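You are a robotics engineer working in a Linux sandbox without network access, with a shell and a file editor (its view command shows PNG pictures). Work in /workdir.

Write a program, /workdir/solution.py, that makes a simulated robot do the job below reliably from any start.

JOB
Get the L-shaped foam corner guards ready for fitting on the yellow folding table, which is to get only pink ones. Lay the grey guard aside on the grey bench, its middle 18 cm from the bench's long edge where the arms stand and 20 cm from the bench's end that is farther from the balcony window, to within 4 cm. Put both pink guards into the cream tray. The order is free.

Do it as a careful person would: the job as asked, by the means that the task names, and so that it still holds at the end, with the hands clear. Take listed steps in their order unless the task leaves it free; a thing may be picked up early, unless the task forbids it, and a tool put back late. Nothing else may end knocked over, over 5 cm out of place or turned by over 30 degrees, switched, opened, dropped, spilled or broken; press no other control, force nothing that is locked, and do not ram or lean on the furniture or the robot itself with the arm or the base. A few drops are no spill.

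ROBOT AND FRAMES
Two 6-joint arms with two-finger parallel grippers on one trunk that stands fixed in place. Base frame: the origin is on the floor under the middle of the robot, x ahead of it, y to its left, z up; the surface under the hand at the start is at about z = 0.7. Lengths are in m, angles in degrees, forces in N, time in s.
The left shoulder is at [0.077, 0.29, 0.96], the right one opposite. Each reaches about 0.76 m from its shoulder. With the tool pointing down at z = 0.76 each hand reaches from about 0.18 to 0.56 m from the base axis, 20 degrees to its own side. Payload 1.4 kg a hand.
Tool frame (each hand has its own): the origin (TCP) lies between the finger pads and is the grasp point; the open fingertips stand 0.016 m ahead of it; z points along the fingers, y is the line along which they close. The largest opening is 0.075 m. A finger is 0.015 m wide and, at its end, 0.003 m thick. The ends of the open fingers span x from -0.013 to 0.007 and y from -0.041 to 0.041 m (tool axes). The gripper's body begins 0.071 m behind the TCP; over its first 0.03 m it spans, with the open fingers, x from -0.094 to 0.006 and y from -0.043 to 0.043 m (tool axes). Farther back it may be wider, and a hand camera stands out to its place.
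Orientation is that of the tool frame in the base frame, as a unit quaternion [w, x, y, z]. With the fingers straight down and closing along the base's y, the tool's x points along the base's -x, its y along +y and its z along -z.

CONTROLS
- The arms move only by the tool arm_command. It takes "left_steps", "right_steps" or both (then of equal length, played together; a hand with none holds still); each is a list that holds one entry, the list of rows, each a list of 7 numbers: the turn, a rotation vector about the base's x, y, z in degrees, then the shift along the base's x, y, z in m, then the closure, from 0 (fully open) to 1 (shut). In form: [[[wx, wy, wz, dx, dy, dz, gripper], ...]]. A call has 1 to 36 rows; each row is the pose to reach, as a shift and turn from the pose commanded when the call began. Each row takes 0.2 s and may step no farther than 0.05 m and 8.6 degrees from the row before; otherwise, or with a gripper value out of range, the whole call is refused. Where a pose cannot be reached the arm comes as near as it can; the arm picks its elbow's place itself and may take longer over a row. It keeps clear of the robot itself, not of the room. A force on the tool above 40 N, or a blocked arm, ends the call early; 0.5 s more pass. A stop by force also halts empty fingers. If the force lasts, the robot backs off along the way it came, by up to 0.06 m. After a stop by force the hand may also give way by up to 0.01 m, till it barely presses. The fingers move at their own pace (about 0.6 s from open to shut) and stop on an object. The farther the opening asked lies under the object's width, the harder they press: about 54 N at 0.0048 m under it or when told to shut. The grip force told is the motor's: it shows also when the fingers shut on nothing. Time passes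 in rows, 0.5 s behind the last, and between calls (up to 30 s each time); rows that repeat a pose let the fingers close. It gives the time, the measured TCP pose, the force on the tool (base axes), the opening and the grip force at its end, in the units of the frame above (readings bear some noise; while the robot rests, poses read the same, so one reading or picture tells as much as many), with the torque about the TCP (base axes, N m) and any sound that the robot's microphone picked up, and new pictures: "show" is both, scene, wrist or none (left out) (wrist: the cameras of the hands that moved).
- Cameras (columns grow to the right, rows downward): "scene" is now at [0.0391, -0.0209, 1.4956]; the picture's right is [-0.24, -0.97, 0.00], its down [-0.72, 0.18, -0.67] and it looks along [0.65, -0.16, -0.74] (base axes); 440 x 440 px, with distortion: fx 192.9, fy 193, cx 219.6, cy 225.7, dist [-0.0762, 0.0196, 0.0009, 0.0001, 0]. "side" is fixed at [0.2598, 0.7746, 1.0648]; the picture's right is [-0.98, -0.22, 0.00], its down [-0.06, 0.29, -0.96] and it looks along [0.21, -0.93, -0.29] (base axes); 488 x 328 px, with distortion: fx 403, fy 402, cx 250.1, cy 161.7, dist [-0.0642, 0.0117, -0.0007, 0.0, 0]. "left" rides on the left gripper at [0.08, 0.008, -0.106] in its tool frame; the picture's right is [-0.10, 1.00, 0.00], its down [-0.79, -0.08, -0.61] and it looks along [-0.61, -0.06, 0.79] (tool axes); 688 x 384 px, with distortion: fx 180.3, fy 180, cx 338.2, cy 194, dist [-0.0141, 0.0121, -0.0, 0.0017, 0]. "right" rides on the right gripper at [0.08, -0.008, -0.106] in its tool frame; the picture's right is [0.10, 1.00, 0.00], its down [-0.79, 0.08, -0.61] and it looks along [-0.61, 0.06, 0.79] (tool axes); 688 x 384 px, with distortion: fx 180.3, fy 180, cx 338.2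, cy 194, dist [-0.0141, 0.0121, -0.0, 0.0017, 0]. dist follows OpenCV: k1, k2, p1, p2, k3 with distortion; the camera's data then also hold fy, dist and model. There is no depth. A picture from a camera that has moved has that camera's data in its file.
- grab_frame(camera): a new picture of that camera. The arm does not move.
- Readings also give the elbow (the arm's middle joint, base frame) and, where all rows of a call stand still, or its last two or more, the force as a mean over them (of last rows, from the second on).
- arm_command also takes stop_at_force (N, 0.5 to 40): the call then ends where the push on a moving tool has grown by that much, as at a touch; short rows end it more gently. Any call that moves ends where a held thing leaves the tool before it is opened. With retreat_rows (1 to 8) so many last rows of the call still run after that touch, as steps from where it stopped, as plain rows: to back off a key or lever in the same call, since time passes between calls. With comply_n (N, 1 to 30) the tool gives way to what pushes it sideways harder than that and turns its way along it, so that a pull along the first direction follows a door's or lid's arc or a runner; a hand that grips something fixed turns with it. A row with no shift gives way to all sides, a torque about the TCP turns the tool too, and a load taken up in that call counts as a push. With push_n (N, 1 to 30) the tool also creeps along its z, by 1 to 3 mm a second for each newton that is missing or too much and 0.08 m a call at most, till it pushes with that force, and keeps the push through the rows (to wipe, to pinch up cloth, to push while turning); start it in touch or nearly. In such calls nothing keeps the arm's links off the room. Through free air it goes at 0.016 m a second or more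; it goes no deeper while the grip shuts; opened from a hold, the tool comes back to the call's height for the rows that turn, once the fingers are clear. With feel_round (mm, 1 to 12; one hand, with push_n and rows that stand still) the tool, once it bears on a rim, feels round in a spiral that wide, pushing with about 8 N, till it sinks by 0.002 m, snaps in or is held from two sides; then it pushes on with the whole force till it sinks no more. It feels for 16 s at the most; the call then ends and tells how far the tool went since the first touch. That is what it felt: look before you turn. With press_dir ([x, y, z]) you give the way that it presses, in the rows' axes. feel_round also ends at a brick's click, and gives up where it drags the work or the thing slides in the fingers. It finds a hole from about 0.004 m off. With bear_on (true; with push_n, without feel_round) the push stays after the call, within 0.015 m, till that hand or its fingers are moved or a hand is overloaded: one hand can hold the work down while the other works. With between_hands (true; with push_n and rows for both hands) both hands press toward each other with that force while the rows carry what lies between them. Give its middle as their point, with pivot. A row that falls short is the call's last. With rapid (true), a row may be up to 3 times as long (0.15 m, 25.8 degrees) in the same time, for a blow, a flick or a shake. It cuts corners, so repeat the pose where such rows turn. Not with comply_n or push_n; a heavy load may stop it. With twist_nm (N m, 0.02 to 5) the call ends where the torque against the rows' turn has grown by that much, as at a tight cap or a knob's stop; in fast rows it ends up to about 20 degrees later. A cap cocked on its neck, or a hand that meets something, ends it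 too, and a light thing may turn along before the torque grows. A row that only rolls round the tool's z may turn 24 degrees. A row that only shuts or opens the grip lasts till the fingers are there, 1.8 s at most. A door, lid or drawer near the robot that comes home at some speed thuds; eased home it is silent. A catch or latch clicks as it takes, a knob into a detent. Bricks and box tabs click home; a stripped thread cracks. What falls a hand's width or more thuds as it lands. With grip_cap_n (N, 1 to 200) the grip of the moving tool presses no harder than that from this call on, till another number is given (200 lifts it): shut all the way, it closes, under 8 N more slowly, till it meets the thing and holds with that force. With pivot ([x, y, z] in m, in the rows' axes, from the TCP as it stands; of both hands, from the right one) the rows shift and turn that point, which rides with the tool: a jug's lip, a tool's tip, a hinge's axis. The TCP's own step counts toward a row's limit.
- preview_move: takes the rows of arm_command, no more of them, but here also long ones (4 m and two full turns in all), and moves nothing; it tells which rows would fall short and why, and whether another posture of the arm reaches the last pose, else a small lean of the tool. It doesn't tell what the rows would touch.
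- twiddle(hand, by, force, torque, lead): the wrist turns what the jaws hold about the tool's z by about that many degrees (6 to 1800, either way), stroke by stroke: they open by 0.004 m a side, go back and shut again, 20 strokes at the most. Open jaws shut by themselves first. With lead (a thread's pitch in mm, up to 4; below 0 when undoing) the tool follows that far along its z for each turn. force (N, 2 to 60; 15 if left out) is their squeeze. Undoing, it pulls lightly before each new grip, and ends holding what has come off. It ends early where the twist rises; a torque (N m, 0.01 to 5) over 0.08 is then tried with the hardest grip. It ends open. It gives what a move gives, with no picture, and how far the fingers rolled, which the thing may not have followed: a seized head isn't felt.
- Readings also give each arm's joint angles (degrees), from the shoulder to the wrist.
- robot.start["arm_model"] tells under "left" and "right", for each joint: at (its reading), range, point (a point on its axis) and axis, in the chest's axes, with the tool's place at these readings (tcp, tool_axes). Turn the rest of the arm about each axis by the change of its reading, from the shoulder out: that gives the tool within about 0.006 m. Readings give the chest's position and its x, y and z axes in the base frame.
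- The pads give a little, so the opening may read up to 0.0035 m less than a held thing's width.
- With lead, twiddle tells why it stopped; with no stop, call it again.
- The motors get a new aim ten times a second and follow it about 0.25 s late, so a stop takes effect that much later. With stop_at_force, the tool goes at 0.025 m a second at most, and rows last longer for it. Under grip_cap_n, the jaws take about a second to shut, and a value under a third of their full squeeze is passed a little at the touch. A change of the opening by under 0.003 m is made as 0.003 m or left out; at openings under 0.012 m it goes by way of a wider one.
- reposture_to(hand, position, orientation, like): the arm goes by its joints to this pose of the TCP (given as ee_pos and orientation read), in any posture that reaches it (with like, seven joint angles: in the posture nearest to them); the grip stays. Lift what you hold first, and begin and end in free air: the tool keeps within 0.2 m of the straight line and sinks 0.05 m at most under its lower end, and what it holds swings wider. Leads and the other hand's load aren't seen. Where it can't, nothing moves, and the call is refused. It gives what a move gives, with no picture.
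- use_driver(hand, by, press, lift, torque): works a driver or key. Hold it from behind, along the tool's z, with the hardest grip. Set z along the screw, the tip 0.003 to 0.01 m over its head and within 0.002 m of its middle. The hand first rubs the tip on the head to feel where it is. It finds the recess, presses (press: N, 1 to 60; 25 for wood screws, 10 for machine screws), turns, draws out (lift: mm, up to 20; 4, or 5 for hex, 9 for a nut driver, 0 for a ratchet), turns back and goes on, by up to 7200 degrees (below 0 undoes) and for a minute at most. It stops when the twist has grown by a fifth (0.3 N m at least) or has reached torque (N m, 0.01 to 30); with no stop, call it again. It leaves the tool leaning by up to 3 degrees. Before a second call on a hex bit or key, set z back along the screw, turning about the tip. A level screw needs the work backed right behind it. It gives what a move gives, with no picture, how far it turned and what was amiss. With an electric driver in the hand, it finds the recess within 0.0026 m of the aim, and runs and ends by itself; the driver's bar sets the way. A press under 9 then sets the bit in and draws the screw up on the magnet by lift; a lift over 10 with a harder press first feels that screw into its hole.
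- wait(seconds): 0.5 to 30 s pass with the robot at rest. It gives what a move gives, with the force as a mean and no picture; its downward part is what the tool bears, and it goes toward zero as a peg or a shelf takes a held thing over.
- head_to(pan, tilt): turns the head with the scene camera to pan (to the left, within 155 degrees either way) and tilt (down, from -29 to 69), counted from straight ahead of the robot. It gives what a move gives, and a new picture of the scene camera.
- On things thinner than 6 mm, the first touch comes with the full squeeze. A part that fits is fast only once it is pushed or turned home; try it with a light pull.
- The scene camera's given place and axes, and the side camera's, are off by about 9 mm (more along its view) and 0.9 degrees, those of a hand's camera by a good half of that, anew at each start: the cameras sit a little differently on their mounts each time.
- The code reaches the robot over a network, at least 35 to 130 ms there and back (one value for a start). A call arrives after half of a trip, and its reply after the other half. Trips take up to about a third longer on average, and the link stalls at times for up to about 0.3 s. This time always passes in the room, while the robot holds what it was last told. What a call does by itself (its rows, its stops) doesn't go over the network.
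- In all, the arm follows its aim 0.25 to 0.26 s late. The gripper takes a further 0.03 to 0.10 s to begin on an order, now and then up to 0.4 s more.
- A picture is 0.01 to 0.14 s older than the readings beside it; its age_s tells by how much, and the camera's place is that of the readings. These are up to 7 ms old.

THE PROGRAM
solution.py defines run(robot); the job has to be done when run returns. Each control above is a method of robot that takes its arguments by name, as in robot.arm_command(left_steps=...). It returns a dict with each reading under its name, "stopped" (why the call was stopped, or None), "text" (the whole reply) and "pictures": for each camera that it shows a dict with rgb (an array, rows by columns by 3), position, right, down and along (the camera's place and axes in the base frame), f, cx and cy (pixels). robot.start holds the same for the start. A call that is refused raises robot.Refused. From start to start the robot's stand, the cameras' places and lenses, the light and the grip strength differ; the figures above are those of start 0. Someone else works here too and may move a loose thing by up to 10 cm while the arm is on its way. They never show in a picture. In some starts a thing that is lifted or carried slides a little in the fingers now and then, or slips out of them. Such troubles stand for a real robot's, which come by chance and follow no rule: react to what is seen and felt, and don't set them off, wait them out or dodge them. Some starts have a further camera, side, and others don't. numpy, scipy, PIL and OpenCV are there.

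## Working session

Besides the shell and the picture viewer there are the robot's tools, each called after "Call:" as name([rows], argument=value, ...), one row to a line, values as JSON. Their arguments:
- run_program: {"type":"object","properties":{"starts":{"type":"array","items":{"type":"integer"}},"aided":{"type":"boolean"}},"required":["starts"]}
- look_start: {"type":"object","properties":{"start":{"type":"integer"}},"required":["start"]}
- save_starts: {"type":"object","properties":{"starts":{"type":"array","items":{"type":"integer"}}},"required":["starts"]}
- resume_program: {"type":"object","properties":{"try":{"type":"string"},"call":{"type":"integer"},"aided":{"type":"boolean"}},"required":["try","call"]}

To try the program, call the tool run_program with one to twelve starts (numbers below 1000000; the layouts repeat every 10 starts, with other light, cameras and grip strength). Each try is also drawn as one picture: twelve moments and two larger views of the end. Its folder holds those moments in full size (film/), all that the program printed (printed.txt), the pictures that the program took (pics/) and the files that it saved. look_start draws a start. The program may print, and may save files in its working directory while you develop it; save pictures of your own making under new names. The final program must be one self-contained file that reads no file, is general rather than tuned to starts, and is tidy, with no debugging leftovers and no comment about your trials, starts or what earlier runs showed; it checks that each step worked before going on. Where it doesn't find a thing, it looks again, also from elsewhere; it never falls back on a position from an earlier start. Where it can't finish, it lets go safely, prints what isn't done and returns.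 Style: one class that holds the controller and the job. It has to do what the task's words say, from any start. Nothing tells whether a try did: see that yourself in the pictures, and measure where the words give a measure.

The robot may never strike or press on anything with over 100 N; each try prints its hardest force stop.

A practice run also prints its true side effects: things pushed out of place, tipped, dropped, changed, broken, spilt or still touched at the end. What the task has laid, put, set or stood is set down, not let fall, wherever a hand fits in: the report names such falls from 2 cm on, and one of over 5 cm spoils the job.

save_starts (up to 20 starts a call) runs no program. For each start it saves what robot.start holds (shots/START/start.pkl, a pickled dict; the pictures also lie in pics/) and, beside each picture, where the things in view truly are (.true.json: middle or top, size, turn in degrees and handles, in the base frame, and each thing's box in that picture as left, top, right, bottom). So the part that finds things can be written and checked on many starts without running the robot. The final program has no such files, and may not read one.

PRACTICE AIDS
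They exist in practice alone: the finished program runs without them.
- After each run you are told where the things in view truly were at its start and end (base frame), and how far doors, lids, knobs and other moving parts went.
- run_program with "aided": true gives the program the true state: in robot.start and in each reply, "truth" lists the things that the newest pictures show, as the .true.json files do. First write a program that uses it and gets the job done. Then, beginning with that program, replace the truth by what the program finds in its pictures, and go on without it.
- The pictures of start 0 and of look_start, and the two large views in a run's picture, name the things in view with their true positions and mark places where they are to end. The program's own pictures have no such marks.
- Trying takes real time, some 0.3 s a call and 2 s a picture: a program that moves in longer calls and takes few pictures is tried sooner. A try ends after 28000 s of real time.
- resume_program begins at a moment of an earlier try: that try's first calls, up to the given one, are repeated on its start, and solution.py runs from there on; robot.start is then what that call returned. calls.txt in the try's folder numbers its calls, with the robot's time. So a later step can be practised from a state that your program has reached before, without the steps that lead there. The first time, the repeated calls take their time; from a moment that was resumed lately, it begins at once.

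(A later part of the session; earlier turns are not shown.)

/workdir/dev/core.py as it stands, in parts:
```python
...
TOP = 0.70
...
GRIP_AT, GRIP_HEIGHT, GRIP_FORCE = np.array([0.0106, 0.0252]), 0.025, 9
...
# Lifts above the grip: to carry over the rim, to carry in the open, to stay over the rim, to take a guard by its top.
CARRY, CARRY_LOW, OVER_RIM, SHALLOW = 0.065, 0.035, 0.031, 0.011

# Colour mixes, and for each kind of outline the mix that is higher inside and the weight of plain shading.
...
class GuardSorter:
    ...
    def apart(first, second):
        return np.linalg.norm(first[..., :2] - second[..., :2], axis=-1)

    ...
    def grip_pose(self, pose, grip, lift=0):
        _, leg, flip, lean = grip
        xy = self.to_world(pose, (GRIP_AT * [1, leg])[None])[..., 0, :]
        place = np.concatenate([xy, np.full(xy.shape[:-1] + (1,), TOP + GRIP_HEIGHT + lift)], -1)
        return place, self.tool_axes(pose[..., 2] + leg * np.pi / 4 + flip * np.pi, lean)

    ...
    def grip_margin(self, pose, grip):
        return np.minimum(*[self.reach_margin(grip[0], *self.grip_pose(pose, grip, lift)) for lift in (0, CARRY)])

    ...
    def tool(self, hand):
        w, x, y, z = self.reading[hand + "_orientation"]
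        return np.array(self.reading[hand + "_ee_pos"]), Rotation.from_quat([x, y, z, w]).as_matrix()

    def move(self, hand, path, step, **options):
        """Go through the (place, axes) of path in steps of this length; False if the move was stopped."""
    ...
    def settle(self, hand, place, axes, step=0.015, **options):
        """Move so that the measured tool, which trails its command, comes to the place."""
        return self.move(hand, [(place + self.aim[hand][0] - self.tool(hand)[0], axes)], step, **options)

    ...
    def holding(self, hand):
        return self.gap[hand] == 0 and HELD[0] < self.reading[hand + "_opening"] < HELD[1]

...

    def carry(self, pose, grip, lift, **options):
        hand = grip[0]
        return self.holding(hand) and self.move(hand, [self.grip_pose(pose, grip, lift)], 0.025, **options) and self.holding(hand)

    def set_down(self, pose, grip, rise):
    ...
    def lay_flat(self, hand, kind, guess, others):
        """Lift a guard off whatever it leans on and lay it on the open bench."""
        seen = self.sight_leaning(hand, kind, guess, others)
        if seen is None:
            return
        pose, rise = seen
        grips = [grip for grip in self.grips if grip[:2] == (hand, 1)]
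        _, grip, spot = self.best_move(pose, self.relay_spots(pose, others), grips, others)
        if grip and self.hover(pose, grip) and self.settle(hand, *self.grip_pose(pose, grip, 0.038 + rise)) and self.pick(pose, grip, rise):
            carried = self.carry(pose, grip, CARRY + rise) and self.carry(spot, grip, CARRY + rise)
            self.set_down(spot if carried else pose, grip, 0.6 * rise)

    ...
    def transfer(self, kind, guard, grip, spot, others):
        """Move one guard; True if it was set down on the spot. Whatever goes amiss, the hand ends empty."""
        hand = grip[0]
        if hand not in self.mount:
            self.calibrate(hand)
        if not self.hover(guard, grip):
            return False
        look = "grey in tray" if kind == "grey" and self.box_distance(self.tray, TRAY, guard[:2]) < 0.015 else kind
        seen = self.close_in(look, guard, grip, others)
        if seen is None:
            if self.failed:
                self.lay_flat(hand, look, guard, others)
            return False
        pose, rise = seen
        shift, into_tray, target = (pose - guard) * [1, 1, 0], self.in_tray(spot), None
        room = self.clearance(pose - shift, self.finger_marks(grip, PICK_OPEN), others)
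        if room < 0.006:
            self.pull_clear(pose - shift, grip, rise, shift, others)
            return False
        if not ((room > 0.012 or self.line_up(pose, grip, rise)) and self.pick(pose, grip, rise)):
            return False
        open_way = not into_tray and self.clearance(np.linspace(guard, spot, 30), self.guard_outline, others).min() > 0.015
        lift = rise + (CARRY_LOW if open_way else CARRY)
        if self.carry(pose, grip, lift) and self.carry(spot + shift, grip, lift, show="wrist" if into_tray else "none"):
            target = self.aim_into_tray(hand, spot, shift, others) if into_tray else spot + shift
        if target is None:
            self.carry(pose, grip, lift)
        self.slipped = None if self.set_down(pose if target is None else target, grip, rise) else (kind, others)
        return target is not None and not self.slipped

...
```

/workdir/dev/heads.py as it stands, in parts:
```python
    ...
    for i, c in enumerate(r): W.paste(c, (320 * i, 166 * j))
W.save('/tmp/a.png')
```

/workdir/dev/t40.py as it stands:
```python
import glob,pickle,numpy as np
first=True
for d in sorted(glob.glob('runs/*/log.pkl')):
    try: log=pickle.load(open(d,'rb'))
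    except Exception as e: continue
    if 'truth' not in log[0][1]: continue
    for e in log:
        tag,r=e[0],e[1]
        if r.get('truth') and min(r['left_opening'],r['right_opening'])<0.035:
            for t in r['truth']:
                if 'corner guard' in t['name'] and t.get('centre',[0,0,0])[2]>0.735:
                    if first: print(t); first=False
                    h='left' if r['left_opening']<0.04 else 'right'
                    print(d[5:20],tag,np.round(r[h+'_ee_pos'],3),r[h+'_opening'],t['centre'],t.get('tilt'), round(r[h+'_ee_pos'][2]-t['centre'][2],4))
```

```bash
cd /workdir && sed -i "s/if r.get('truth') and min/if r.get('truth') and 'left_opening' in r and 'right_opening' in r and min/" dev/t40.py && python dev/t40.py | cut -c1-400 | head -120
```

```text
{'name': 'spare corner guard', 'centre': [0.5, -0.08, 0.761], 'size': [0.093, 0.034, 0.066], 'yaw': -93.0, 'tilt': 92, 'foot_top_z': [0.741, 0.782]}
003_start0/log. lift [ 0.522 -0.055  0.768] 0.0252 [0.5, -0.08, 0.761] 92 0.0072
003_start0/log. over [ 0.521 -0.279  0.781] 0.0228 [0.493, -0.3, 0.776] 97 0.0046
003_start0/log. lift [0.502 0.094 0.768] 0.024 [0.491, 0.129, 0.76] 90 0.0075
003_start0/log. over [ 0.469 -0.14   0.792] 0.0223 [0.462, -0.096, 0.782] 96 0.0097
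003_start0/log. lift [0.52  0.253 0.767] 0.0236 [0.506, 0.281, 0.76] 89 0.0068
003_start0/log. over [ 0.542 -0.072  0.794] 0.0236 [0.521, -0.023, 0.772] 90 0.0218
004_start1/log. lift [ 0.568 -0.054  0.776] 0.0233 [0.557, -0.087, 0.769] 91 0.0069
004_start1/log. over [ 0.56  -0.276  0.779] 0.0218 [0.548, -0.302, 0.775] 91 0.0044
004_start1/log. lower [ 0.566 -0.275  0.766] 0.0218 [0.554, -0.302, 0.762] 93 0.0041
004_start1/log. lift [0.55  0.146 0.778] 0.0234 [0.539, 0.12, 0.773] 93 0.0047
004_start1/log. over [ 0.528 -0.024  0.79 ] 0.0218 [0.5, -0.033, 0.785] 95 0.0053
004_start1/log. lower [ 0.53  -0.028  0.757] 0.0218 [0.503, -0.036, 0.752] 96 0.0052
004_start10/log lift [ 0.519 -0.108  0.778] 0.0248 [0.51, -0.078, 0.777] 94 0.0011
004_start10/log over [ 0.505 -0.328  0.78 ] 0.0232 [0.499, -0.302, 0.781] 95 -0.0008
004_start11/log lift [ 0.569 -0.055  0.776] 0.0232 [0.557, -0.087, 0.77] 92 0.0055
004_start11/log over [ 0.561 -0.276  0.78 ] 0.0188 [0.55, -0.303, 0.778] 112 0.0021
004_start11/log lower [ 0.564 -0.276  0.767] 0.0188 [0.553, -0.303, 0.765] 113 0.002
004_start11/log lift [0.548 0.147 0.778] 0.0228 [0.537, 0.121, 0.774] 94 0.0037
004_start11/log over [ 0.532 -0.025  0.791] 0.0226 [0.502, -0.034, 0.787] 96 0.0039
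004_start11/log lower [ 0.532 -0.028  0.757] 0.0226 [0.503, -0.036, 0.752] 96 0.005
004_start12/log lift [ 0.518 -0.156  0.777] 0.0247 [0.506, -0.128, 0.775] 93 0.0022
004_start12/log over [ 0.508 -0.375  0.783] 0.0234 [0.496, -0.35, 0.782] 94 0.0007
004_start2/log. lift [ 0.519 -0.156  0.778] 0.0241 [0.506, -0.127, 0.776] 93 0.002
004_start2/log. over [ 0.506 -0.375  0.782] 0.0228 [0.494, -0.35, 0.781] 94 0.0008
004_start3/log. lift [ 0.518 -0.108  0.779] 0.0228 [0.503, -0.084, 0.778] 93 0.0011
004_start3/log. over [ 0.509 -0.326  0.782] 0.0228 [0.493, -0.299, 0.782] 94 -0.0002
004_start4/log. lift [ 0.571 -0.055  0.776] 0.023 [0.559, -0.084, 0.775] 95 0.0011
004_start4/log. over [ 0.562 -0.277  0.78 ] 0.0226 [0.55, -0.305, 0.78] 97 -0.0005
004_start5/log. lift [ 0.519 -0.157  0.778] 0.021 [0.501, -0.133, 0.776] 109 0.0017
004_start5/log. over [ 0.506 -0.375  0.783] 0.0185 [0.488, -0.341, 0.786] 112 -0.003
004_start6/log. lift [ 0.519 -0.107  0.779] 0.0224 [0.507, -0.083, 0.777] 92 0.0019
004_start6/log. over [ 0.509 -0.327  0.782] 0.0222 [0.496, -0.302, 0.782] 92 0.0005
004_start7/log. lift [ 0.568 -0.057  0.777] 0.0241 [0.555, -0.086, 0.771] 89 0.0057
004_start7/log. over [ 0.561 -0.272  0.78 ] 0.0241 [0.548, -0.299, 0.775] 91 0.005
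004_start7/log. lower [ 0.564 -0.276  0.766] 0.0241 [0.551, -0.302, 0.762] 92 0.0044
004_start7/log. lift [0.549 0.145 0.778] 0.0258 [0.535, 0.121, 0.77] 89 0.0076
004_start7/log. over [ 0.526 -0.028  0.795] 0.0245 [0.502, -0.037, 0.787] 90 0.0084
004_start7/log. lower [ 0.528 -0.031  0.752] 0.0245 [0.504, -0.039, 0.745] 91 0.0075
004_start7/log. lift [0.567 0.305 0.777] 0.0252 [0.552, 0.282, 0.773] 90 0.0041
004_start7/log. over [0.448 0.114 0.782] 0.0241 [0.446, 0.084, 0.776] 90 0.0055
004_start7/log. lower [0.454 0.109 0.763] 0.0241 [0.453, 0.081, 0.759] 91 0.0041
004_start7/log. lift [0.44  0.107 0.778] 0.0252 [0.444, 0.077, 0.773] 90 0.0045
004_start7/log. over [ 0.577 -0.073  0.792] 0.0238 [0.565, -0.1, 0.791] 92 0.0014
004_start7/log. lower [ 0.576 -0.074  0.756] 0.0238 [0.564, -0.1, 0.754] 92 0.0016
004_start8/log. lift [ 0.519 -0.157  0.784] 0.0222 [0.507, -0.132, 0.782] 91 0.0015
004_start8/log. over [ 0.507 -0.373  0.782] 0.0207 [0.494, -0.342, 0.783] 93 -0.0015
004_start9/log. lift [ 0.518 -0.157  0.776] 0.0206 [0.501, -0.133, 0.78] 105 -0.0035
004_start9/log. over [ 0.506 -0.375  0.781] 0.0189 [0.488, -0.343, 0.786] 105 -0.0048
005_start5/log. lift [ 0.52  -0.158  0.78 ] 0.0179 [0.502, -0.132, 0.782] 105 -0.0015
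005_start5/log. over [ 0.506 -0.375  0.782] 0.0165 [0.488, -0.34, 0.785] 106 -0.0033
005_start5/log. lower [ 0.513 -0.375  0.76 ] 0.0165 [0.495, -0.342, 0.763] 106 -0.003
005_start5/log. lift [0.5   0.047 0.778] 0.0213 [0.49, 0.08, 0.772] 91 0.0062
005_start5/log. over [ 0.454 -0.117  0.792] 0.0202 [0.462, -0.08, 0.783] 93 0.0087
005_start5/log. lower [ 0.453 -0.117  0.756] 0.0202 [0.462, -0.08, 0.747] 93 0.0086
005_start5/log. lift [0.517 0.257 0.779] 0.0238 [0.5, 0.231, 0.774] 92 0.0049
005_start5/log. over [0.429 0.08  0.784] 0.0238 [0.412, 0.056, 0.777] 92 0.0067
005_start5/log. lower [0.432 0.079 0.761] 0.0238 [0.415, 0.054, 0.755] 93 0.0059
005_start5/log. lift [0.425 0.028 0.78 ] 0.0199 [0.402, 0.05, 0.78] 103 -0.0001
005_start5/log. over [ 0.529 -0.176  0.792] 0.0185 [0.505, -0.144, 0.796] 106 -0.0043
005_start5/log. lower [ 0.526 -0.176  0.754] 0.0185 [0.502, -0.144, 0.759] 107 -0.0046
006_start1/log. lift [ 0.568 -0.054  0.775] 0.0251 [0.557, -0.087, 0.768] 91 0.0069
006_start1/log. over [ 0.561 -0.276  0.78 ] 0.0251 [0.549, -0.302, 0.775] 92 0.0048
006_start1/log. lower [ 0.565 -0.275  0.765] 0.0251 [0.553, -0.302, 0.761] 93 0.004
006_start1/log. lift [0.55  0.147 0.779] 0.0242 [0.539, 0.121, 0.769] 100 0.0101
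006_start1/log. over [ 0.527 -0.021  0.79 ] 0.0245 [0.499, -0.03, 0.778] 101 0.0116
006_start1/log. lower [ 0.527 -0.026  0.754] 0.0245 [0.5, -0.034, 0.743] 101 0.0113
006_start1/log. lift [0.569 0.305 0.776] 0.0238 [0.558, 0.279, 0.772] 92 0.0042
006_start1/log. over [0.451 0.113 0.781] 0.0226 [0.456, 0.085, 0.775] 91 0.0059
006_start1/log. lower [0.454 0.11  0.763] 0.0226 [0.46, 0.083, 0.759] 92 0.0043
006_start1/log. lift [0.448 0.109 0.779] 0.0229 [0.458, 0.072, 0.771] 90 0.008
006_start1/log. over [ 0.579 -0.074  0.796] 0.0228 [0.569, -0.104, 0.789] 93 0.0066
006_start1/log. lower [ 0.577 -0.073  0.752] 0.0228 [0.567, -0.104, 0.746] 93 0.0057
006_start10/log lift [ 0.519 -0.108  0.779] 0.0232 [0.51, -0.077, 0.78] 96 -0.001
006_start10/log over [ 0.506 -0.327  0.78 ] 0.0232 [0.498, -0.301, 0.783] 97 -0.0026
006_start10/log lower [ 0.511 -0.326  0.762] 0.0232 [0.504, -0.301, 0.765] 97 -0.0034
006_start10/log lift [0.5   0.098 0.778] 0.0227 [0.493, 0.129, 0.774] 92 0.004
006_start10/log over [ 0.45  -0.054  0.79 ] 0.0226 [0.463, -0.019, 0.785] 94 0.0048
006_start10/log lower [ 0.452 -0.055  0.755] 0.0226 [0.465, -0.021, 0.75] 94 0.0047
006_start10/log lift [0.519 0.256 0.776] 0.024 [0.506, 0.284, 0.77] 90 0.0065
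006_start10/log over [ 0.453 -0.134  0.791] 0.0226 [0.46, -0.086, 0.782] 92 0.0086
006_start10/log lower [ 0.452 -0.134  0.757] 0.0226 [0.459, -0.085, 0.748] 93 0.0086
006_start11/log lift [ 0.57  -0.055  0.777] 0.023 [0.559, -0.087, 0.772] 93 0.0053
006_start11/log over [ 0.56  -0.276  0.781] 0.0228 [0.548, -0.302, 0.777] 93 0.0039
006_start11/log lower [ 0.563 -0.275  0.764] 0.0228 [0.552, -0.302, 0.762] 94 0.0025
006_start11/log lift [0.548 0.147 0.776] 0.0256 [0.536, 0.12, 0.769] 94 0.0065
006_start11/log over [ 0.529 -0.025  0.79 ] 0.0256 [0.501, -0.034, 0.782] 97 0.0082
006_start11/log lower [ 0.528 -0.026  0.757] 0.0256 [0.5, -0.034, 0.749] 97 0.0079
006_start11/log lift [0.568 0.306 0.776] 0.0276 [0.557, 0.278, 0.774] 94 0.0019
006_start11/log over [0.451 0.112 0.782] 0.0276 [0.457, 0.082, 0.779] 93 0.0029
006_start11/log lower [0.455 0.109 0.764] 0.0276 [0.461, 0.08, 0.762] 94 0.0021
006_start11/log lift [0.443 0.107 0.776] 0.0244 [0.456, 0.074, 0.768] 92 0.0077
006_start11/log over [ 0.566 -0.077  0.789] 0.0244 [0.564, -0.107, 0.783] 94 0.0059
006_start11/log lower [ 0.568 -0.077  0.759] 0.0244 [0.566, -0.106, 0.753] 94 0.0056
006_start12/log lift [ 0.52  -0.157  0.778] 0.0265 [0.508, -0.129, 0.778] 95 -0.0003
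006_start12/log over [ 0.507 -0.375  0.782] 0.0265 [0.497, -0.352, 0.782] 95 -0.0001
006_start12/log lower [ 0.514 -0.376  0.76 ] 0.0265 [0.504, -0.353, 0.761] 96 -0.0008
006_start12/log lift [0.499 0.047 0.776] 0.0263 [0.488, 0.076, 0.773] 91 0.003
006_start12/log over [ 0.453 -0.117  0.792] 0.0263 [0.456, -0.083, 0.787] 92 0.0051
006_start12/log lower [ 0.454 -0.118  0.756] 0.0263 [0.457, -0.084, 0.751] 92 0.0049
006_start12/log lift [0.518 0.256 0.777] 0.0263 [0.506, 0.228, 0.774] 91 0.0033
006_start12/log over [0.431 0.08  0.782] 0.0263 [0.419, 0.056, 0.778] 92 0.0043
006_start12/log lower [0.433 0.078 0.763] 0.0263 [0.422, 0.054, 0.759] 93 0.0038
006_start12/log lift [0.43  0.03  0.778] 0.0187 [0.418, 0.059, 0.779] 108 -0.0014
006_start12/log over [ 0.536 -0.174  0.793] 0.0172 [0.528, -0.149, 0.796] 113 -0.0027
006_start12/log lower [ 0.534 -0.175  0.754] 0.0172 [0.527, -0.149, 0.757] 113 -0.0032
006_start13/log lift [ 0.519 -0.107  0.777] 0.0235 [0.503, -0.083, 0.773] 92 0.0044
006_start13/log over [ 0.508 -0.326  0.784] 0.0235 [0.493, -0.299, 0.782] 92 0.002
006_start13/log lower [ 0.514 -0.325  0.761] 0.0235 [0.499, -0.299, 0.759] 94 0.0022
006_start13/log lift [0.498 0.098 0.777] 0.0232 [0.486, 0.126, 0.773] 92 0.0038
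006_start13/log over [ 0.451 -0.055  0.792] 0.0218 [0.466, -0.026, 0.787] 93 0.0049
006_start13/log lower [ 0.453 -0.056  0.756] 0.0218 [0.467, -0.027, 0.752] 93 0.0043
006_start13/log lift [0.518 0.255 0.777] 0.0244 [0.506, 0.283, 0.772] 92 0.0054
006_start13/log over [ 0.452 -0.138  0.793] 0.0228 [0.459, -0.106, 0.784] 94 0.0091
006_start13/log lower [ 0.453 -0.139  0.756] 0.0228 [0.459, -0.107, 0.746] 94 0.0098
006_start14/log lift [ 0.57  -0.056  0.777] 0.0246 [0.559, -0.083, 0.773] 93 0.0039
006_start14/log over [ 0.56  -0.275  0.78 ] 0.0244 [0.55, -0.301, 0.778] 93 0.0024
006_start14/log lower [ 0.565 -0.275  0.768] 0.0244 [0.555, -0.301, 0.766] 95 0.0017
006_start14/log lift [0.549 0.146 0.777] 0.0255 [0.536, 0.122, 0.769] 90 0.0079
006_start14/log over [ 0.526 -0.022  0.79 ] 0.0255 [0.5, -0.03, 0.781] 91 0.0095Traceback (most recent call last):
  File "/workdir/dev/t40.py", line 14, in <module>
    print(d[5:20],tag,np.round(r[h+'_ee_pos'],3),r[h+'_opening'],t['centre'],t.get('tilt'), round(r[h+'_ee_pos'][2]-t['centre'][2],4))
    ~~~~~^^^^^^^^^^^^^^^^^^^^^^^^^^^^^^^^^^^^^^^^^^^^^^^^^^^^^^^^^^^^^^^^^^^^^^^^^^^^^^^^^^^^^^^^^^^^^^^^^^^^^^^^^^^^^^^^^^^^^^^^^^^^^
BrokenPipeError: [Errno 32] Broken pipe
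```

```bash
cd /workdir && cat > dev/t41.py <<'EOF'
import glob,pickle,numpy as np,collections
rows=collections.defaultdict(list)
for d in sorted(glob.glob('runs/*/log.pkl')):
    try: log=pickle.load(open(d,'rb'))
    except Exception as e: continue
    if 'truth' not in log[0][1]: continue
    low=None
    for e in log:
        tag,r=e[0],e[1]
        if 'left_opening' not in r or 'right_opening' not in r: continue
        h='left' if r['left_opening']<0.04 else 'right'
        if r[h+'_opening']>0.04: low=None; continue
        if low is None: low=r[h+'_ee_pos'][2]
        for t in r.get('truth') or []:
            if 'corner guard' in t['name'] and t.get('centre',[0,0,0])[2]>0.745 and 'foot_top_z' in t:
                lift=r[h+'_ee_pos'][2]-low
                rows[d[5:8]].append((low,lift,t['centre'][2]-0.717-lift,t['foot_top_z'][0]-0.7-lift,abs(t['tilt']-90)))
np.set_printoptions(precision=4,suppress=True,linewidth=200)
for k,v in rows.items():
    v=np.array(v); print(k,len(v)); 
    for n,c in zip(('pick z','lift','centre-lift','foot-lift','tilt'),v.T): print('   ',n,np.percentile(c,[0,5,25,50,75,95,100]))
EOF
python dev/t41.py; grep -l "truth" runs/*/debug.txt 2>/dev/null | cut -c1-8 | sort | uniq -c
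```

```text
003 6
    pick z [0.7241 0.7241 0.7244 0.7252 0.7267 0.7272 0.7272]
    lift [0.041  0.0413 0.0424 0.0481 0.0632 0.0689 0.0697]
    centre-lift [-0.0147 -0.0114 -0.001   0.0005  0.0024  0.005   0.0056]
    foot-lift [-0.0197 -0.0169 -0.007  -0.0018 -0.0009 -0.0002  0.    ]
    tilt [0.   0.   0.25 1.5  5.   6.75 7.  ]
004 41
    pick z [0.7211 0.7213 0.7216 0.7222 0.7239 0.727  0.727 ]
    lift [0.0343 0.0351 0.0524 0.0558 0.0596 0.069  0.0715]
    centre-lift [-0.0015 -0.0003  0.0011  0.0033  0.0052  0.0078  0.0094]
    foot-lift [-0.0136 -0.0122 -0.0048 -0.0017 -0.0002  0.0023  0.0029]
    tilt [ 0.  0.  1.  3.  5. 22. 23.]
005 12
    pick z [0.7211 0.7211 0.7219 0.7228 0.7237 0.7241 0.7241]
    lift [0.0315 0.0325 0.0377 0.0569 0.0597 0.0689 0.0706]
    centre-lift [-0.0016 -0.0015  0.0004  0.0029  0.0083  0.0086  0.0087]
    foot-lift [-0.0128 -0.0117 -0.0105 -0.0079 -0.0033 -0.0028 -0.0024]
    tilt [ 1.    1.55  2.75  8.   16.   16.45 17.  ]
006 121
    pick z [0.7195 0.7207 0.7218 0.7227 0.724  0.7258 0.7268]
    lift [0.0259 0.0325 0.0423 0.0546 0.0597 0.0692 0.0726]
    centre-lift [-0.0173 -0.0034  0.0003  0.0019  0.0045  0.0075  0.0111]
    foot-lift [-0.0403 -0.0195 -0.0096 -0.0034 -0.0013  0.0013  0.0043]
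    tilt [ 0.  0.  2.  4.  7. 25. 38.]
008 10
    pick z [0.7139 0.7139 0.7145 0.7161 0.7233 0.7249 0.7249]
    lift [0.0455 0.0497 0.0568 0.0611 0.0628 0.0678 0.0702]
    centre-lift [-0.0003 -0.0001  0.0006  0.0014  0.0037  0.0042  0.0042]
    foot-lift [-0.0029 -0.0029 -0.0024 -0.0022 -0.002   0.0022  0.0022]
    tilt [0.   0.45 1.25 2.5  4.5  6.1  7.  ]
009 142
    pick z [0.7163 0.7169 0.7181 0.7217 0.7231 0.7311 0.7323]
    lift [0.0389 0.0451 0.054  0.0593 0.0625 0.0727 0.0749]
    centre-lift [-0.0209 -0.0066 -0.0003  0.0011  0.0036  0.0061  0.0101]
    foot-lift [-0.0499 -0.023  -0.0046 -0.0018  0.      0.0018  0.0043]
    tilt [ 0.    0.    1.    2.    5.   35.95 43.  ]
010 140
    pick z [0.7152 0.717  0.7188 0.721  0.723  0.7285 0.7293]
    lift [0.0381 0.0453 0.054  0.059  0.0623 0.0723 0.075 ]
    centre-lift [-0.008  -0.0016  0.0001  0.0014  0.0032  0.0048  0.0059]
    foot-lift [-0.024  -0.0066 -0.0033 -0.0017  0.0003  0.0028  0.0037]
    tilt [ 0.  0.  1.  2.  4.  7. 32.]
011 88
    pick z [0.7155 0.7163 0.7185 0.7211 0.7223 0.7272 0.729 ]
    lift [0.0417 0.048  0.0565 0.0606 0.0635 0.0736 0.0759]
    centre-lift [-0.0175 -0.0136 -0.0007  0.0009  0.0026  0.0057  0.0088]
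    foot-lift [-0.0454 -0.0303 -0.0087 -0.0023 -0.0008  0.002   0.0038]
    tilt [ 0.    0.    1.    3.    7.   33.85 43.  ]
012 36
    pick z [0.7144 0.7144 0.7196 0.7203 0.7267 0.73   0.73  ]
    lift [0.0387 0.045  0.0534 0.0577 0.0604 0.07   0.0737]
    centre-lift [-0.0017 -0.0015 -0.0002  0.0021  0.0033  0.0048  0.0054]
    foot-lift [-0.0227 -0.0083 -0.0024 -0.0016  0.0009  0.0018  0.0035]
    tilt [ 0.   0.   1.   1.5  3.   8.  23. ]
013 41
    pick z [0.7159 0.7159 0.719  0.722  0.7278 0.7392 0.7392]
    lift [0.0382 0.0418 0.0545 0.0589 0.0612 0.0705 0.0732]
    centre-lift [-0.002  -0.0012  0.0016  0.0034  0.0055  0.0114  0.0118]
    foot-lift [-0.03   -0.0291 -0.0039 -0.0023 -0.0004  0.0014  0.0018]
    tilt [ 0.  0.  1.  5.  7. 44. 44.]
014 12
    pick z [0.7205 0.7205 0.722  0.7257 0.729  0.7294 0.7294]
    lift [0.0434 0.0444 0.0464 0.0593 0.0632 0.0738 0.0748]
    centre-lift [-0.0055 -0.0046 -0.0008  0.0012  0.0035  0.005   0.0059]
    foot-lift [-0.0225 -0.0141 -0.0045 -0.003  -0.0024 -0.0013 -0.001 ]
    tilt [ 1.    1.    2.    2.    9.   20.25 34.  ]
015 12
    pick z [0.7194 0.7194 0.7227 0.7244 0.7259 0.7286 0.7286]
    lift [0.0456 0.0502 0.0542 0.0598 0.0636 0.0688 0.0718]
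    centre-lift [0.0002 0.0003 0.0009 0.0013 0.0038 0.0054 0.0057]
    foot-lift [-0.0048 -0.0047 -0.0032 -0.0015  0.0023  0.0029  0.0031]
    tilt [0.   0.55 1.   2.   2.   4.   4.  ]
016 14
    pick z [0.7208 0.7208 0.7221 0.7239 0.7281 0.7592 0.7592]
    lift [0.038  0.0406 0.0477 0.059  0.0669 0.0717 0.0718]
    centre-lift [-0.003  -0.0029 -0.0018  0.0016  0.0052  0.0147  0.015 ]
    foot-lift [-0.0273 -0.0255 -0.0096 -0.0044 -0.003  -0.0007 -0.0006]
    tilt [ 1.    1.    2.25  3.5   6.75 35.35 36.  ]
017 9
    pick z [0.7211 0.7211 0.7211 0.7227 0.7273 0.7273 0.7273]
    lift [0.0438 0.0461 0.0552 0.0591 0.0617 0.066  0.0681]
    centre-lift [-0.0051 -0.005   0.0004  0.0014  0.0019  0.0052  0.0058]
    foot-lift [-0.0121 -0.012  -0.0056 -0.0041 -0.0031  0.0011  0.0013]
    tilt [2. 2. 3. 3. 3. 4. 4.]
018 72
    pick z [0.7145 0.7153 0.7183 0.7218 0.7261 0.7303 0.7331]
    lift [0.0411 0.0427 0.0537 0.0582 0.0615 0.0713 0.0738]
    centre-lift [-0.0014 -0.001   0.0002  0.0013  0.0032  0.0056  0.0112]
    foot-lift [-0.0104 -0.0067 -0.0032 -0.0018  0.0002  0.0021  0.0048]
    tilt [0.   0.   1.   1.5  4.   7.45 9.  ]
      1 runs/008
     12 runs/009
     12 runs/010
      8 runs/011
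      3 runs/012
      3 runs/013
      1 runs/014
      1 runs/015
      1 runs/016
      1 runs/017
      6 runs/018
```

```bash
cd /workdir && cat > dev/t42.py <<'EOF'
import glob,pickle,numpy as np,sys
A=[];B=[]
for d in sorted(glob.glob('runs/0[23]*/log.pkl')):
    try: log=pickle.load(open(d,'rb'))
    except Exception as e: continue
    for i,e in enumerate(log):
        tag,r=e[0],e[1]
        if tag.startswith('carry') and not log[i-1][0].startswith('carry') and i+1<len(log) and log[i+1][0].startswith('carry'):
            h='left' if r['left_opening']<0.04 else 'right'
            z0=log[i-1][1][h+'_ee_pos'][2]
            A.append((int(d[5:8]),z0,r[h+'_ee_pos'][2]-z0,log[i+1][1][h+'_ee_pos'][2]-z0,r[h+'_opening'],log[i+1][1][h+'_opening'],h=='left'))
A=np.array(A)
np.set_printoptions(precision=4,suppress=True,linewidth=200)
for run in np.unique(A[:,0]):
    v=A[(A[:,0]==run)&(A[:,2]>0.045)]
    if len(v)<3: continue
    print(run,len(v))
    for n,c in zip(('pick z','lift1','lift2','open1','open2'),v.T[1:]): print('   ',n,np.percentile(c,[0,5,25,50,75,95,100]))
EOF
python dev/t42.py
```

```text
20.0 37
    pick z [0.7156 0.717  0.7197 0.7215 0.7231 0.7298 0.7317]
    lift1 [0.0539 0.0543 0.0563 0.0591 0.0602 0.062  0.0625]
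    lift2 [0.0568 0.0582 0.0621 0.0648 0.0723 0.0743 0.0754]
    open1 [0.021  0.024  0.025  0.0256 0.026  0.027  0.0272]
    open2 [0.     0.0232 0.0243 0.0248 0.0255 0.0265 0.0272]
21.0 36
    pick z [0.7141 0.7166 0.7187 0.7218 0.7255 0.7289 0.7317]
    lift1 [0.0543 0.0551 0.0567 0.0585 0.0599 0.0607 0.0616]
    lift2 [0.0583 0.059  0.0623 0.065  0.0709 0.0737 0.0747]
    open1 [0.0244 0.0246 0.0254 0.0262 0.0265 0.0272 0.0274]
    open2 [0.0235 0.0239 0.0244 0.0255 0.0262 0.027  0.0274]
22.0 39
    pick z [0.716  0.7177 0.7216 0.7237 0.7269 0.7303 0.7357]
    lift1 [0.0514 0.0531 0.0588 0.0605 0.062  0.0629 0.0631]
    lift2 [0.0565 0.059  0.064  0.0656 0.073  0.0744 0.0762]
    open1 [0.022  0.0242 0.025  0.0255 0.0263 0.0275 0.0278]
    open2 [0.     0.017  0.0242 0.025  0.0256 0.0267 0.0275]
26.0 25
    pick z [0.7178 0.7187 0.7214 0.7249 0.7262 0.7289 0.729 ]
    lift1 [0.0524 0.0542 0.0564 0.0593 0.0606 0.0623 0.0628]
    lift2 [0.0561 0.0592 0.0631 0.0675 0.0734 0.0752 0.076 ]
    open1 [0.0243 0.0246 0.0254 0.0257 0.0264 0.0272 0.0273]
    open2 [0.0233 0.0237 0.0245 0.0256 0.026  0.0269 0.0272]
36.0 3
    pick z [0.7206 0.7207 0.7212 0.7218 0.7235 0.7249 0.7253]
    lift1 [0.0571 0.0572 0.0578 0.0584 0.0586 0.0588 0.0589]
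    lift2 [0.0699 0.0701 0.0709 0.0718 0.0729 0.0739 0.0741]
    open1 [0.0246 0.0246 0.0248 0.025  0.0251 0.0252 0.0252]
    open2 [0.0229 0.0229 0.0231 0.0233 0.0242 0.0248 0.025 ]
37.0 9
    pick z [0.719  0.7198 0.721  0.7247 0.7284 0.7341 0.7356]
    lift1 [0.0538 0.054  0.0582 0.0591 0.0603 0.0615 0.0615]
    lift2 [0.0566 0.0588 0.062  0.0725 0.073  0.0732 0.0733]
    open1 [0.0219 0.0229 0.025  0.0256 0.0264 0.0271 0.0274]
    open2 [0.0198 0.021  0.0233 0.0243 0.0255 0.0269 0.0274]
```

```bash
cd /workdir && grep -H "GRIP_FORCE *=\|GRIP_AT, " runs/0{09,10,11,12,13,14,15,16,17,18}_*/solution.py | awk -F: '{print substr($1,6,3), $2}' | sort | uniq -c | cut -c1-170; cat > dev/t43.py <<'EOF'
import glob,pickle,numpy as np
import matplotlib; matplotlib.use('Agg'); import matplotlib.pyplot as plt
R=[]
for d in sorted(glob.glob('runs/*/log.pkl')):
    run=int(d[5:8])
    if not 9<=run<=18: continue
    try: log=pickle.load(open(d,'rb'))
    except Exception as e: continue
    if 'truth' not in log[0][1]: continue
    low=None
    for e in log:
        tag,r=e[0],e[1]
        if 'left_opening' not in r or 'right_opening' not in r: continue
        h='left' if r['left_opening']<0.04 else 'right'
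        if r[h+'_opening']>0.04: low=None; continue
        if low is None: low=r[h+'_ee_pos'][2]; w0=r[h+'_opening']
        for t in r.get('truth') or []:
            if 'corner guard' in t['name'] and t.get('centre',[0,0,0])[2]>0.745 and 'foot_top_z' in t:
                lift=r[h+'_ee_pos'][2]-low
                R.append((run,w0,r[h+'_opening'],t['foot_top_z'][0]-0.7-lift,t['centre'][2]-0.717-lift,abs(t['tilt']-90),low))
                if R[-1][3]<-0.01: print(d[5:20],tag,np.round(R[-1],4))
R=np.array(R)
f,a=plt.subplots(1,3,figsize=(16,5))
a[0].scatter((R[:,2]-R[:,1])*1e3,R[:,3]*1e3,c=R[:,0],s=8); a[0].set_xlabel('opening change'); a[0].set_ylabel('foot-lift')
a[1].scatter(R[:,2]*1e3,R[:,3]*1e3,c=R[:,0],s=8); a[1].set_xlabel('opening')
a[2].scatter((R[:,2]-R[:,1])*1e3,R[:,4]*1e3,c=R[:,0],s=8); a[2].set_ylabel('centre-lift')
for x in a: x.grid()
plt.savefig('/tmp/a.png',dpi=80)
EOF
python dev/t43.py | head -70
```

```text
     12 009 GRIP_AT, GRIP_HEIGHT, GRIP_FORCE = np.array([0.0106, 0.0252]), 0.022, 9
     12 010 GRIP_AT, GRIP_HEIGHT, GRIP_FORCE = np.array([0.0106, 0.0252]), 0.022, 9
      8 011 GRIP_AT, GRIP_HEIGHT, GRIP_FORCE = np.array([0.0106, 0.0252]), 0.022, 9
      3 012 GRIP_AT, GRIP_HEIGHT, GRIP_FORCE = np.array([0.0106, 0.0252]), 0.022, 9
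      3 013 GRIP_AT, GRIP_HEIGHT, GRIP_FORCE = np.array([0.0106, 0.0252]), 0.022, 9
      1 014 GRIP_AT, GRIP_HEIGHT, GRIP_FORCE = np.array([0.0106, 0.0252]), 0.022, 9
      1 015 GRIP_AT, GRIP_HEIGHT, GRIP_FORCE = np.array([0.0106, 0.0252]), 0.022, 9
      1 016 GRIP_AT, GRIP_HEIGHT, GRIP_FORCE = np.array([0.0106, 0.0252]), 0.022, 9
      1 017 GRIP_AT, GRIP_HEIGHT, GRIP_FORCE = np.array([0.0106, 0.0252]), 0.022, 9
      6 018 GRIP_AT, GRIP_HEIGHT, GRIP_FORCE = np.array([0.0106, 0.0252]), 0.022, 9Traceback (most recent call last):
  File "/workdir/dev/t43.py", line 2, in <module>
    import matplotlib; matplotlib.use('Agg'); import matplotlib.pyplot as plt
    ^^^^^^^^^^^^^^^^^
ModuleNotFoundError: No module named 'matplotlib'
```

```bash
cd /workdir && python - <<'EOF'
s=open('dev/t43.py').read()
s=s.replace("import matplotlib; matplotlib.use('Agg'); import matplotlib.pyplot as plt\n","")
s=s[:s.index("f,a=plt")]
s+='''
np.set_printoptions(precision=1,suppress=True,linewidth=200)
d=(R[:,2]-R[:,1])*1e3
for lo,hi in ((-20,-8),(-8,-6),(-6,-5),(-5,-4),(-4,-3),(-3,-2),(-2,-1),(-1,0),(0,1),(1,2),(2,20)):
    m=(d>=lo)&(d<hi)
    if m.any(): print(lo,hi,m.sum(),'foot',np.percentile(R[m,3]*1e3,[0,5,25,50,100]),'centre',np.percentile(R[m,4]*1e3,[0,50,100]),'tilt',np.percentile(R[m,5],[50,100]))
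'''
open('dev/t43.py','w').write(s.replace("np.round(R[-1],4)","[round(float(x),4) for x in R[-1]]"))
EOF
python dev/t43.py
```

```text
009_start10/log carry/transfer [9.0, 0.0268, 0.0199, -0.019, -0.004, 26.0, 0.7189]
009_start10/log lower/transfer [9.0, 0.0268, 0.0199, -0.0191, -0.0041, 27.0, 0.7189]
009_start12/log carry/transfer [9.0, 0.0276, 0.0237, -0.0265, -0.0085, 36.0, 0.7181]
009_start12/log carry/transfer [9.0, 0.0276, 0.0216, -0.027, -0.008, 37.0, 0.7181]
009_start12/log lower/transfer [9.0, 0.0276, 0.0208, -0.0272, -0.0082, 38.0, 0.7181]
009_start12/log carry/transfer [9.0, 0.0273, 0.0208, -0.019, -0.002, 26.0, 0.7181]
009_start12/log lower/transfer [9.0, 0.0273, 0.0208, -0.0186, -0.0006, 27.0, 0.7181]
009_start12/log carry/transfer [9.0, 0.0273, 0.0213, -0.021, -0.002, 29.0, 0.7163]
009_start12/log carry/transfer [9.0, 0.0273, 0.0205, -0.0201, -0.0001, 30.0, 0.7163]
009_start12/log lower/transfer [9.0, 0.0273, 0.0205, -0.0192, -0.0002, 31.0, 0.7163]
009_start2/log. carry/transfer [9.0, 0.0275, 0.0238, -0.013, 0.006, 18.0, 0.7185]
009_start2/log. carry/transfer [9.0, 0.0275, 0.0204, -0.0217, -0.0057, 34.0, 0.7185]
009_start2/log. lower/transfer [9.0, 0.0275, 0.0204, -0.0213, -0.0053, 35.0, 0.7185]
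009_start2/log. carry/transfer [9.0, 0.0272, 0.0224, -0.0494, -0.0204, 42.0, 0.7179]
009_start2/log. carry/transfer [9.0, 0.0272, 0.0211, -0.0499, -0.0209, 43.0, 0.7179]
009_start2/log. lower/transfer [9.0, 0.0272, 0.0211, -0.0484, -0.0204, 43.0, 0.7179]
009_start2/log. carry/transfer [9.0, 0.0286, 0.0207, -0.0237, -0.0067, 36.0, 0.7173]
009_start2/log. lower/transfer [9.0, 0.0286, 0.0207, -0.0231, -0.0071, 36.0, 0.7173]
009_start9/log. carry/transfer [9.0, 0.0269, 0.0227, -0.0169, 0.0011, 21.0, 0.7175]
009_start9/log. carry/transfer [9.0, 0.0269, 0.0203, -0.0181, -0.0001, 23.0, 0.7175]
009_start9/log. lower/transfer [9.0, 0.0269, 0.0203, -0.0183, 0.0007, 24.0, 0.7175]
009_start9/log. carry/transfer [9.0, 0.0259, 0.0203, -0.0136, 0.0054, 14.0, 0.7248]
009_start9/log. carry/transfer [9.0, 0.0259, 0.0196, -0.0114, 0.0086, 13.0, 0.7248]
009_start9/log. lower/transfer [9.0, 0.0259, 0.0196, -0.0109, 0.0101, 14.0, 0.7248]
010_start18/log carry/transfer [10.0, 0.027, 0.02, -0.024, -0.008, 31.0, 0.7206]
010_start18/log lower/transfer [10.0, 0.027, 0.02, -0.0237, -0.0077, 32.0, 0.7206]
011_start2/log. carry/_carry [11.0, 0.0282, 0.0218, -0.0196, 0.0024, 23.0, 0.7186]
011_start2/log. carry/_carry [11.0, 0.0282, 0.0207, -0.0189, 0.0021, 23.0, 0.7186]
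011_start2/log. lower/transfer [11.0, 0.0282, 0.0207, -0.0186, 0.0034, 24.0, 0.7186]
011_start2/log. carry/_carry [11.0, 0.0275, 0.0211, -0.0347, -0.0137, 37.0, 0.7182]
011_start2/log. lower/transfer [11.0, 0.0275, 0.0211, -0.0345, -0.0135, 37.0, 0.7182]
011_start4/log. carry/_carry [11.0, 0.0259, 0.0247, -0.0178, -0.0128, 4.0, 0.7212]
011_start4/log. carry/_carry [11.0, 0.0259, 0.0247, -0.0178, 0.0052, 20.0, 0.7212]
011_start4/log. carry/_carry [11.0, 0.0259, 0.0247, -0.0185, -0.0125, 4.0, 0.7212]
011_start4/log. carry/_carry [11.0, 0.0259, 0.0247, -0.0155, 0.0065, 20.0, 0.7212]
011_start4/log. carry/_carry [11.0, 0.0259, 0.0247, -0.0209, -0.0139, 4.0, 0.7212]
011_start4/log. carry/_carry [11.0, 0.0259, 0.0247, -0.0159, 0.0051, 20.0, 0.7212]
011_start4/log. lower/transfer [11.0, 0.0259, 0.0247, -0.02, -0.013, 4.0, 0.7212]
011_start4/log. lower/transfer [11.0, 0.0259, 0.0247, -0.016, 0.006, 20.0, 0.7212]
011_start9/log. carry/_carry [11.0, 0.0273, 0.0227, -0.0224, -0.0074, 28.0, 0.7214]
011_start9/log. carry/_carry [11.0, 0.0273, 0.0206, -0.0211, -0.0071, 28.0, 0.7214]
011_start9/log. carry/_carry [11.0, 0.0266, 0.022, -0.0445, -0.0175, 40.0, 0.7208]
011_start9/log. carry/_carry [11.0, 0.0266, 0.0206, -0.0454, -0.0164, 41.0, 0.7208]
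011_start9/log. lower/transfer [11.0, 0.0266, 0.0206, -0.0433, -0.0153, 43.0, 0.7208]
011_start9/log. carry/_carry [11.0, 0.0269, 0.022, -0.0192, -0.0002, 21.0, 0.7182]
011_start9/log. carry/_carry [11.0, 0.0269, 0.0206, -0.0203, -0.0013, 22.0, 0.7182]
011_start9/log. lower/transfer [11.0, 0.0269, 0.0206, -0.0201, -0.0001, 23.0, 0.7182]
012_start2/log. set_down/transfer [12.0, 0.0269, 0.0207, -0.0227, -0.0017, 23.0, 0.7277]
013_start5/log. carry/lay_flat [13.0, 0.0104, 0.0109, -0.0299, 0.0101, 44.0, 0.7392]
013_start5/log. carry/lay_flat [13.0, 0.0104, 0.0109, -0.0291, 0.0109, 44.0, 0.7392]
013_start5/log. set_down/lay_flat [13.0, 0.0104, 0.0106, -0.0282, 0.0118, 44.0, 0.7392]
013_start5/log. carry/lay_flat [13.0, 0.0104, 0.0104, -0.03, 0.01, 43.0, 0.7392]
013_start5/log. carry/lay_flat [13.0, 0.0104, 0.0104, -0.0285, 0.0115, 43.0, 0.7392]
013_start5/log. set_down/lay_flat [13.0, 0.0104, 0.0104, -0.0286, 0.0114, 44.0, 0.7392]
014_start5/log. set_down/transfer [14.0, 0.0274, 0.0216, -0.0225, -0.0055, 34.0, 0.7294]
016_start5/log. carry/transfer [16.0, 0.0274, 0.0238, -0.0108, -0.0028, 7.0, 0.7208]
016_start5/log. carry/lay_flat [16.0, 0.0277, 0.0263, -0.0273, 0.0107, 34.0, 0.7592]
016_start5/log. carry/lay_flat [16.0, 0.0277, 0.0263, -0.0245, 0.0145, 35.0, 0.7592]
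016_start5/log. set_down/lay_flat [16.0, 0.0277, 0.0263, -0.023, 0.015, 36.0, 0.7592]
017_start5/log. carry/transfer [17.0, 0.0269, 0.0255, -0.0121, -0.0051, 3.0, 0.7227]
017_start5/log. set_down/transfer [17.0, 0.0269, 0.0255, -0.0118, -0.0048, 3.0, 0.7227]
018_start5/log. carry/transfer [18.0, 0.0274, 0.0238, -0.0104, -0.0004, 8.0, 0.7242]
018_start5/log. set_down/transfer [18.0, 0.0274, 0.0235, -0.0101, -0.0001, 8.0, 0.7242]
-8 -6 29 foot [-49.9 -42.9 -23.7 -20.3 -10.9] centre [-20.9  -2.   10.1] tilt [28. 43.]
-6 -5 8 foot [-45.4 -44.7 -31.1 -18.   -4.5] centre [-16.4  -4.1   5.4] tilt [24. 43.]
-5 -4 19 foot [-49.4 -45.  -13.   -4.4   1.5] centre [-20.4   1.1   6.5] tilt [ 7. 42.]
-4 -3 102 foot [-26.5  -8.7  -3.9  -2.5   3.2] centre [-8.5  0.9  8.8] tilt [ 2. 36.]
-3 -2 234 foot [-9.1 -6.1 -3.4 -1.6  4.8] centre [-3.2  1.4 11.2] tilt [ 2. 24.]
-2 -1 154 foot [-27.3 -16.6  -2.4  -1.3   3.8] centre [-13.9   1.8  15. ] tilt [ 1. 36.]
-1 0 14 foot [-7.3 -7.  -1.4 -0.2  2.2] centre [-3.8  2.5  3.7] tilt [1. 4.]
0 1 6 foot [-30.  -30.  -29.7 -28.9 -28.2] centre [10.  11.1 11.8] tilt [44. 44.]
```

```bash
cd /workdir && python - <<'EOF'
p='dev/core.py'
s=open(p).read()
def rep(old,new):
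    global s
    assert s.count(old)==1,old
    s=s.replace(old,new)
rep('''CARRY, CARRY_LOW, OVER_RIM, SHALLOW = 0.065, 0.035, 0.031, 0.011
''','''CARRY, CARRY_LOW, OVER_RIM, SHALLOW = 0.048, 0.028, 0.031, 0.011

# A guard that has turned in the fingers leaves them narrower than TURNED and hangs lower by DROOP.
TURNED, DROOP = 0.023, 0.02
''')
rep('''    def carry(self, pose, grip, lift, **options):
        hand = grip[0]
        return self.holding(hand) and self.move(hand, [self.grip_pose(pose, grip, lift)], 0.025, **options) and self.holding(hand)
''','''    def carry(self, pose, grip, lift, show="none"):
        """Carry a guard in stages, each corrected to this lift: enough to pass, and no long fall if it slips."""
        hand = grip[0]
        start, facing = self.tool(hand)[0], self.aim[hand][1]
        end, axes = self.grip_pose(pose, grip, lift)
        turn = Rotation.from_matrix(axes @ facing.T).as_rotvec()
        for share in np.linspace(0, 1, 3 + int(self.apart(start, end) / 0.06))[1:]:
            place = np.r_[(start + share * (end - start))[:2], end[2] + DROOP * (self.reading[hand + "_opening"] < TURNED)]
            axes = Rotation.from_rotvec(share * turn).as_matrix() @ facing
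            if not (self.holding(hand) and self.settle(hand, place, axes, 0.025, show=show if share == 1 else "none")):
                return False
        return self.holding(hand)
''')
rep('''            carried = self.carry(pose, grip, CARRY + rise) and self.carry(spot, grip, CARRY + rise)
''','''            carried = all(self.carry(place, grip, rise + CARRY + DROOP) for place in (pose, spot))
''')
rep('''        lift = rise + (CARRY_LOW if open_way else CARRY)
''','''        lift = self.tool(hand)[0][2] - TOP - GRIP_HEIGHT + (CARRY_LOW if open_way else CARRY)
''')
rep("for lift in (0, CARRY)])","for lift in (0, CARRY + DROOP)])")
open(p,'w').write(s)
EOF
cat dev/core.py dev/wrap.py > solution.py; python -c "import solution"
```

```text
(no output)
```

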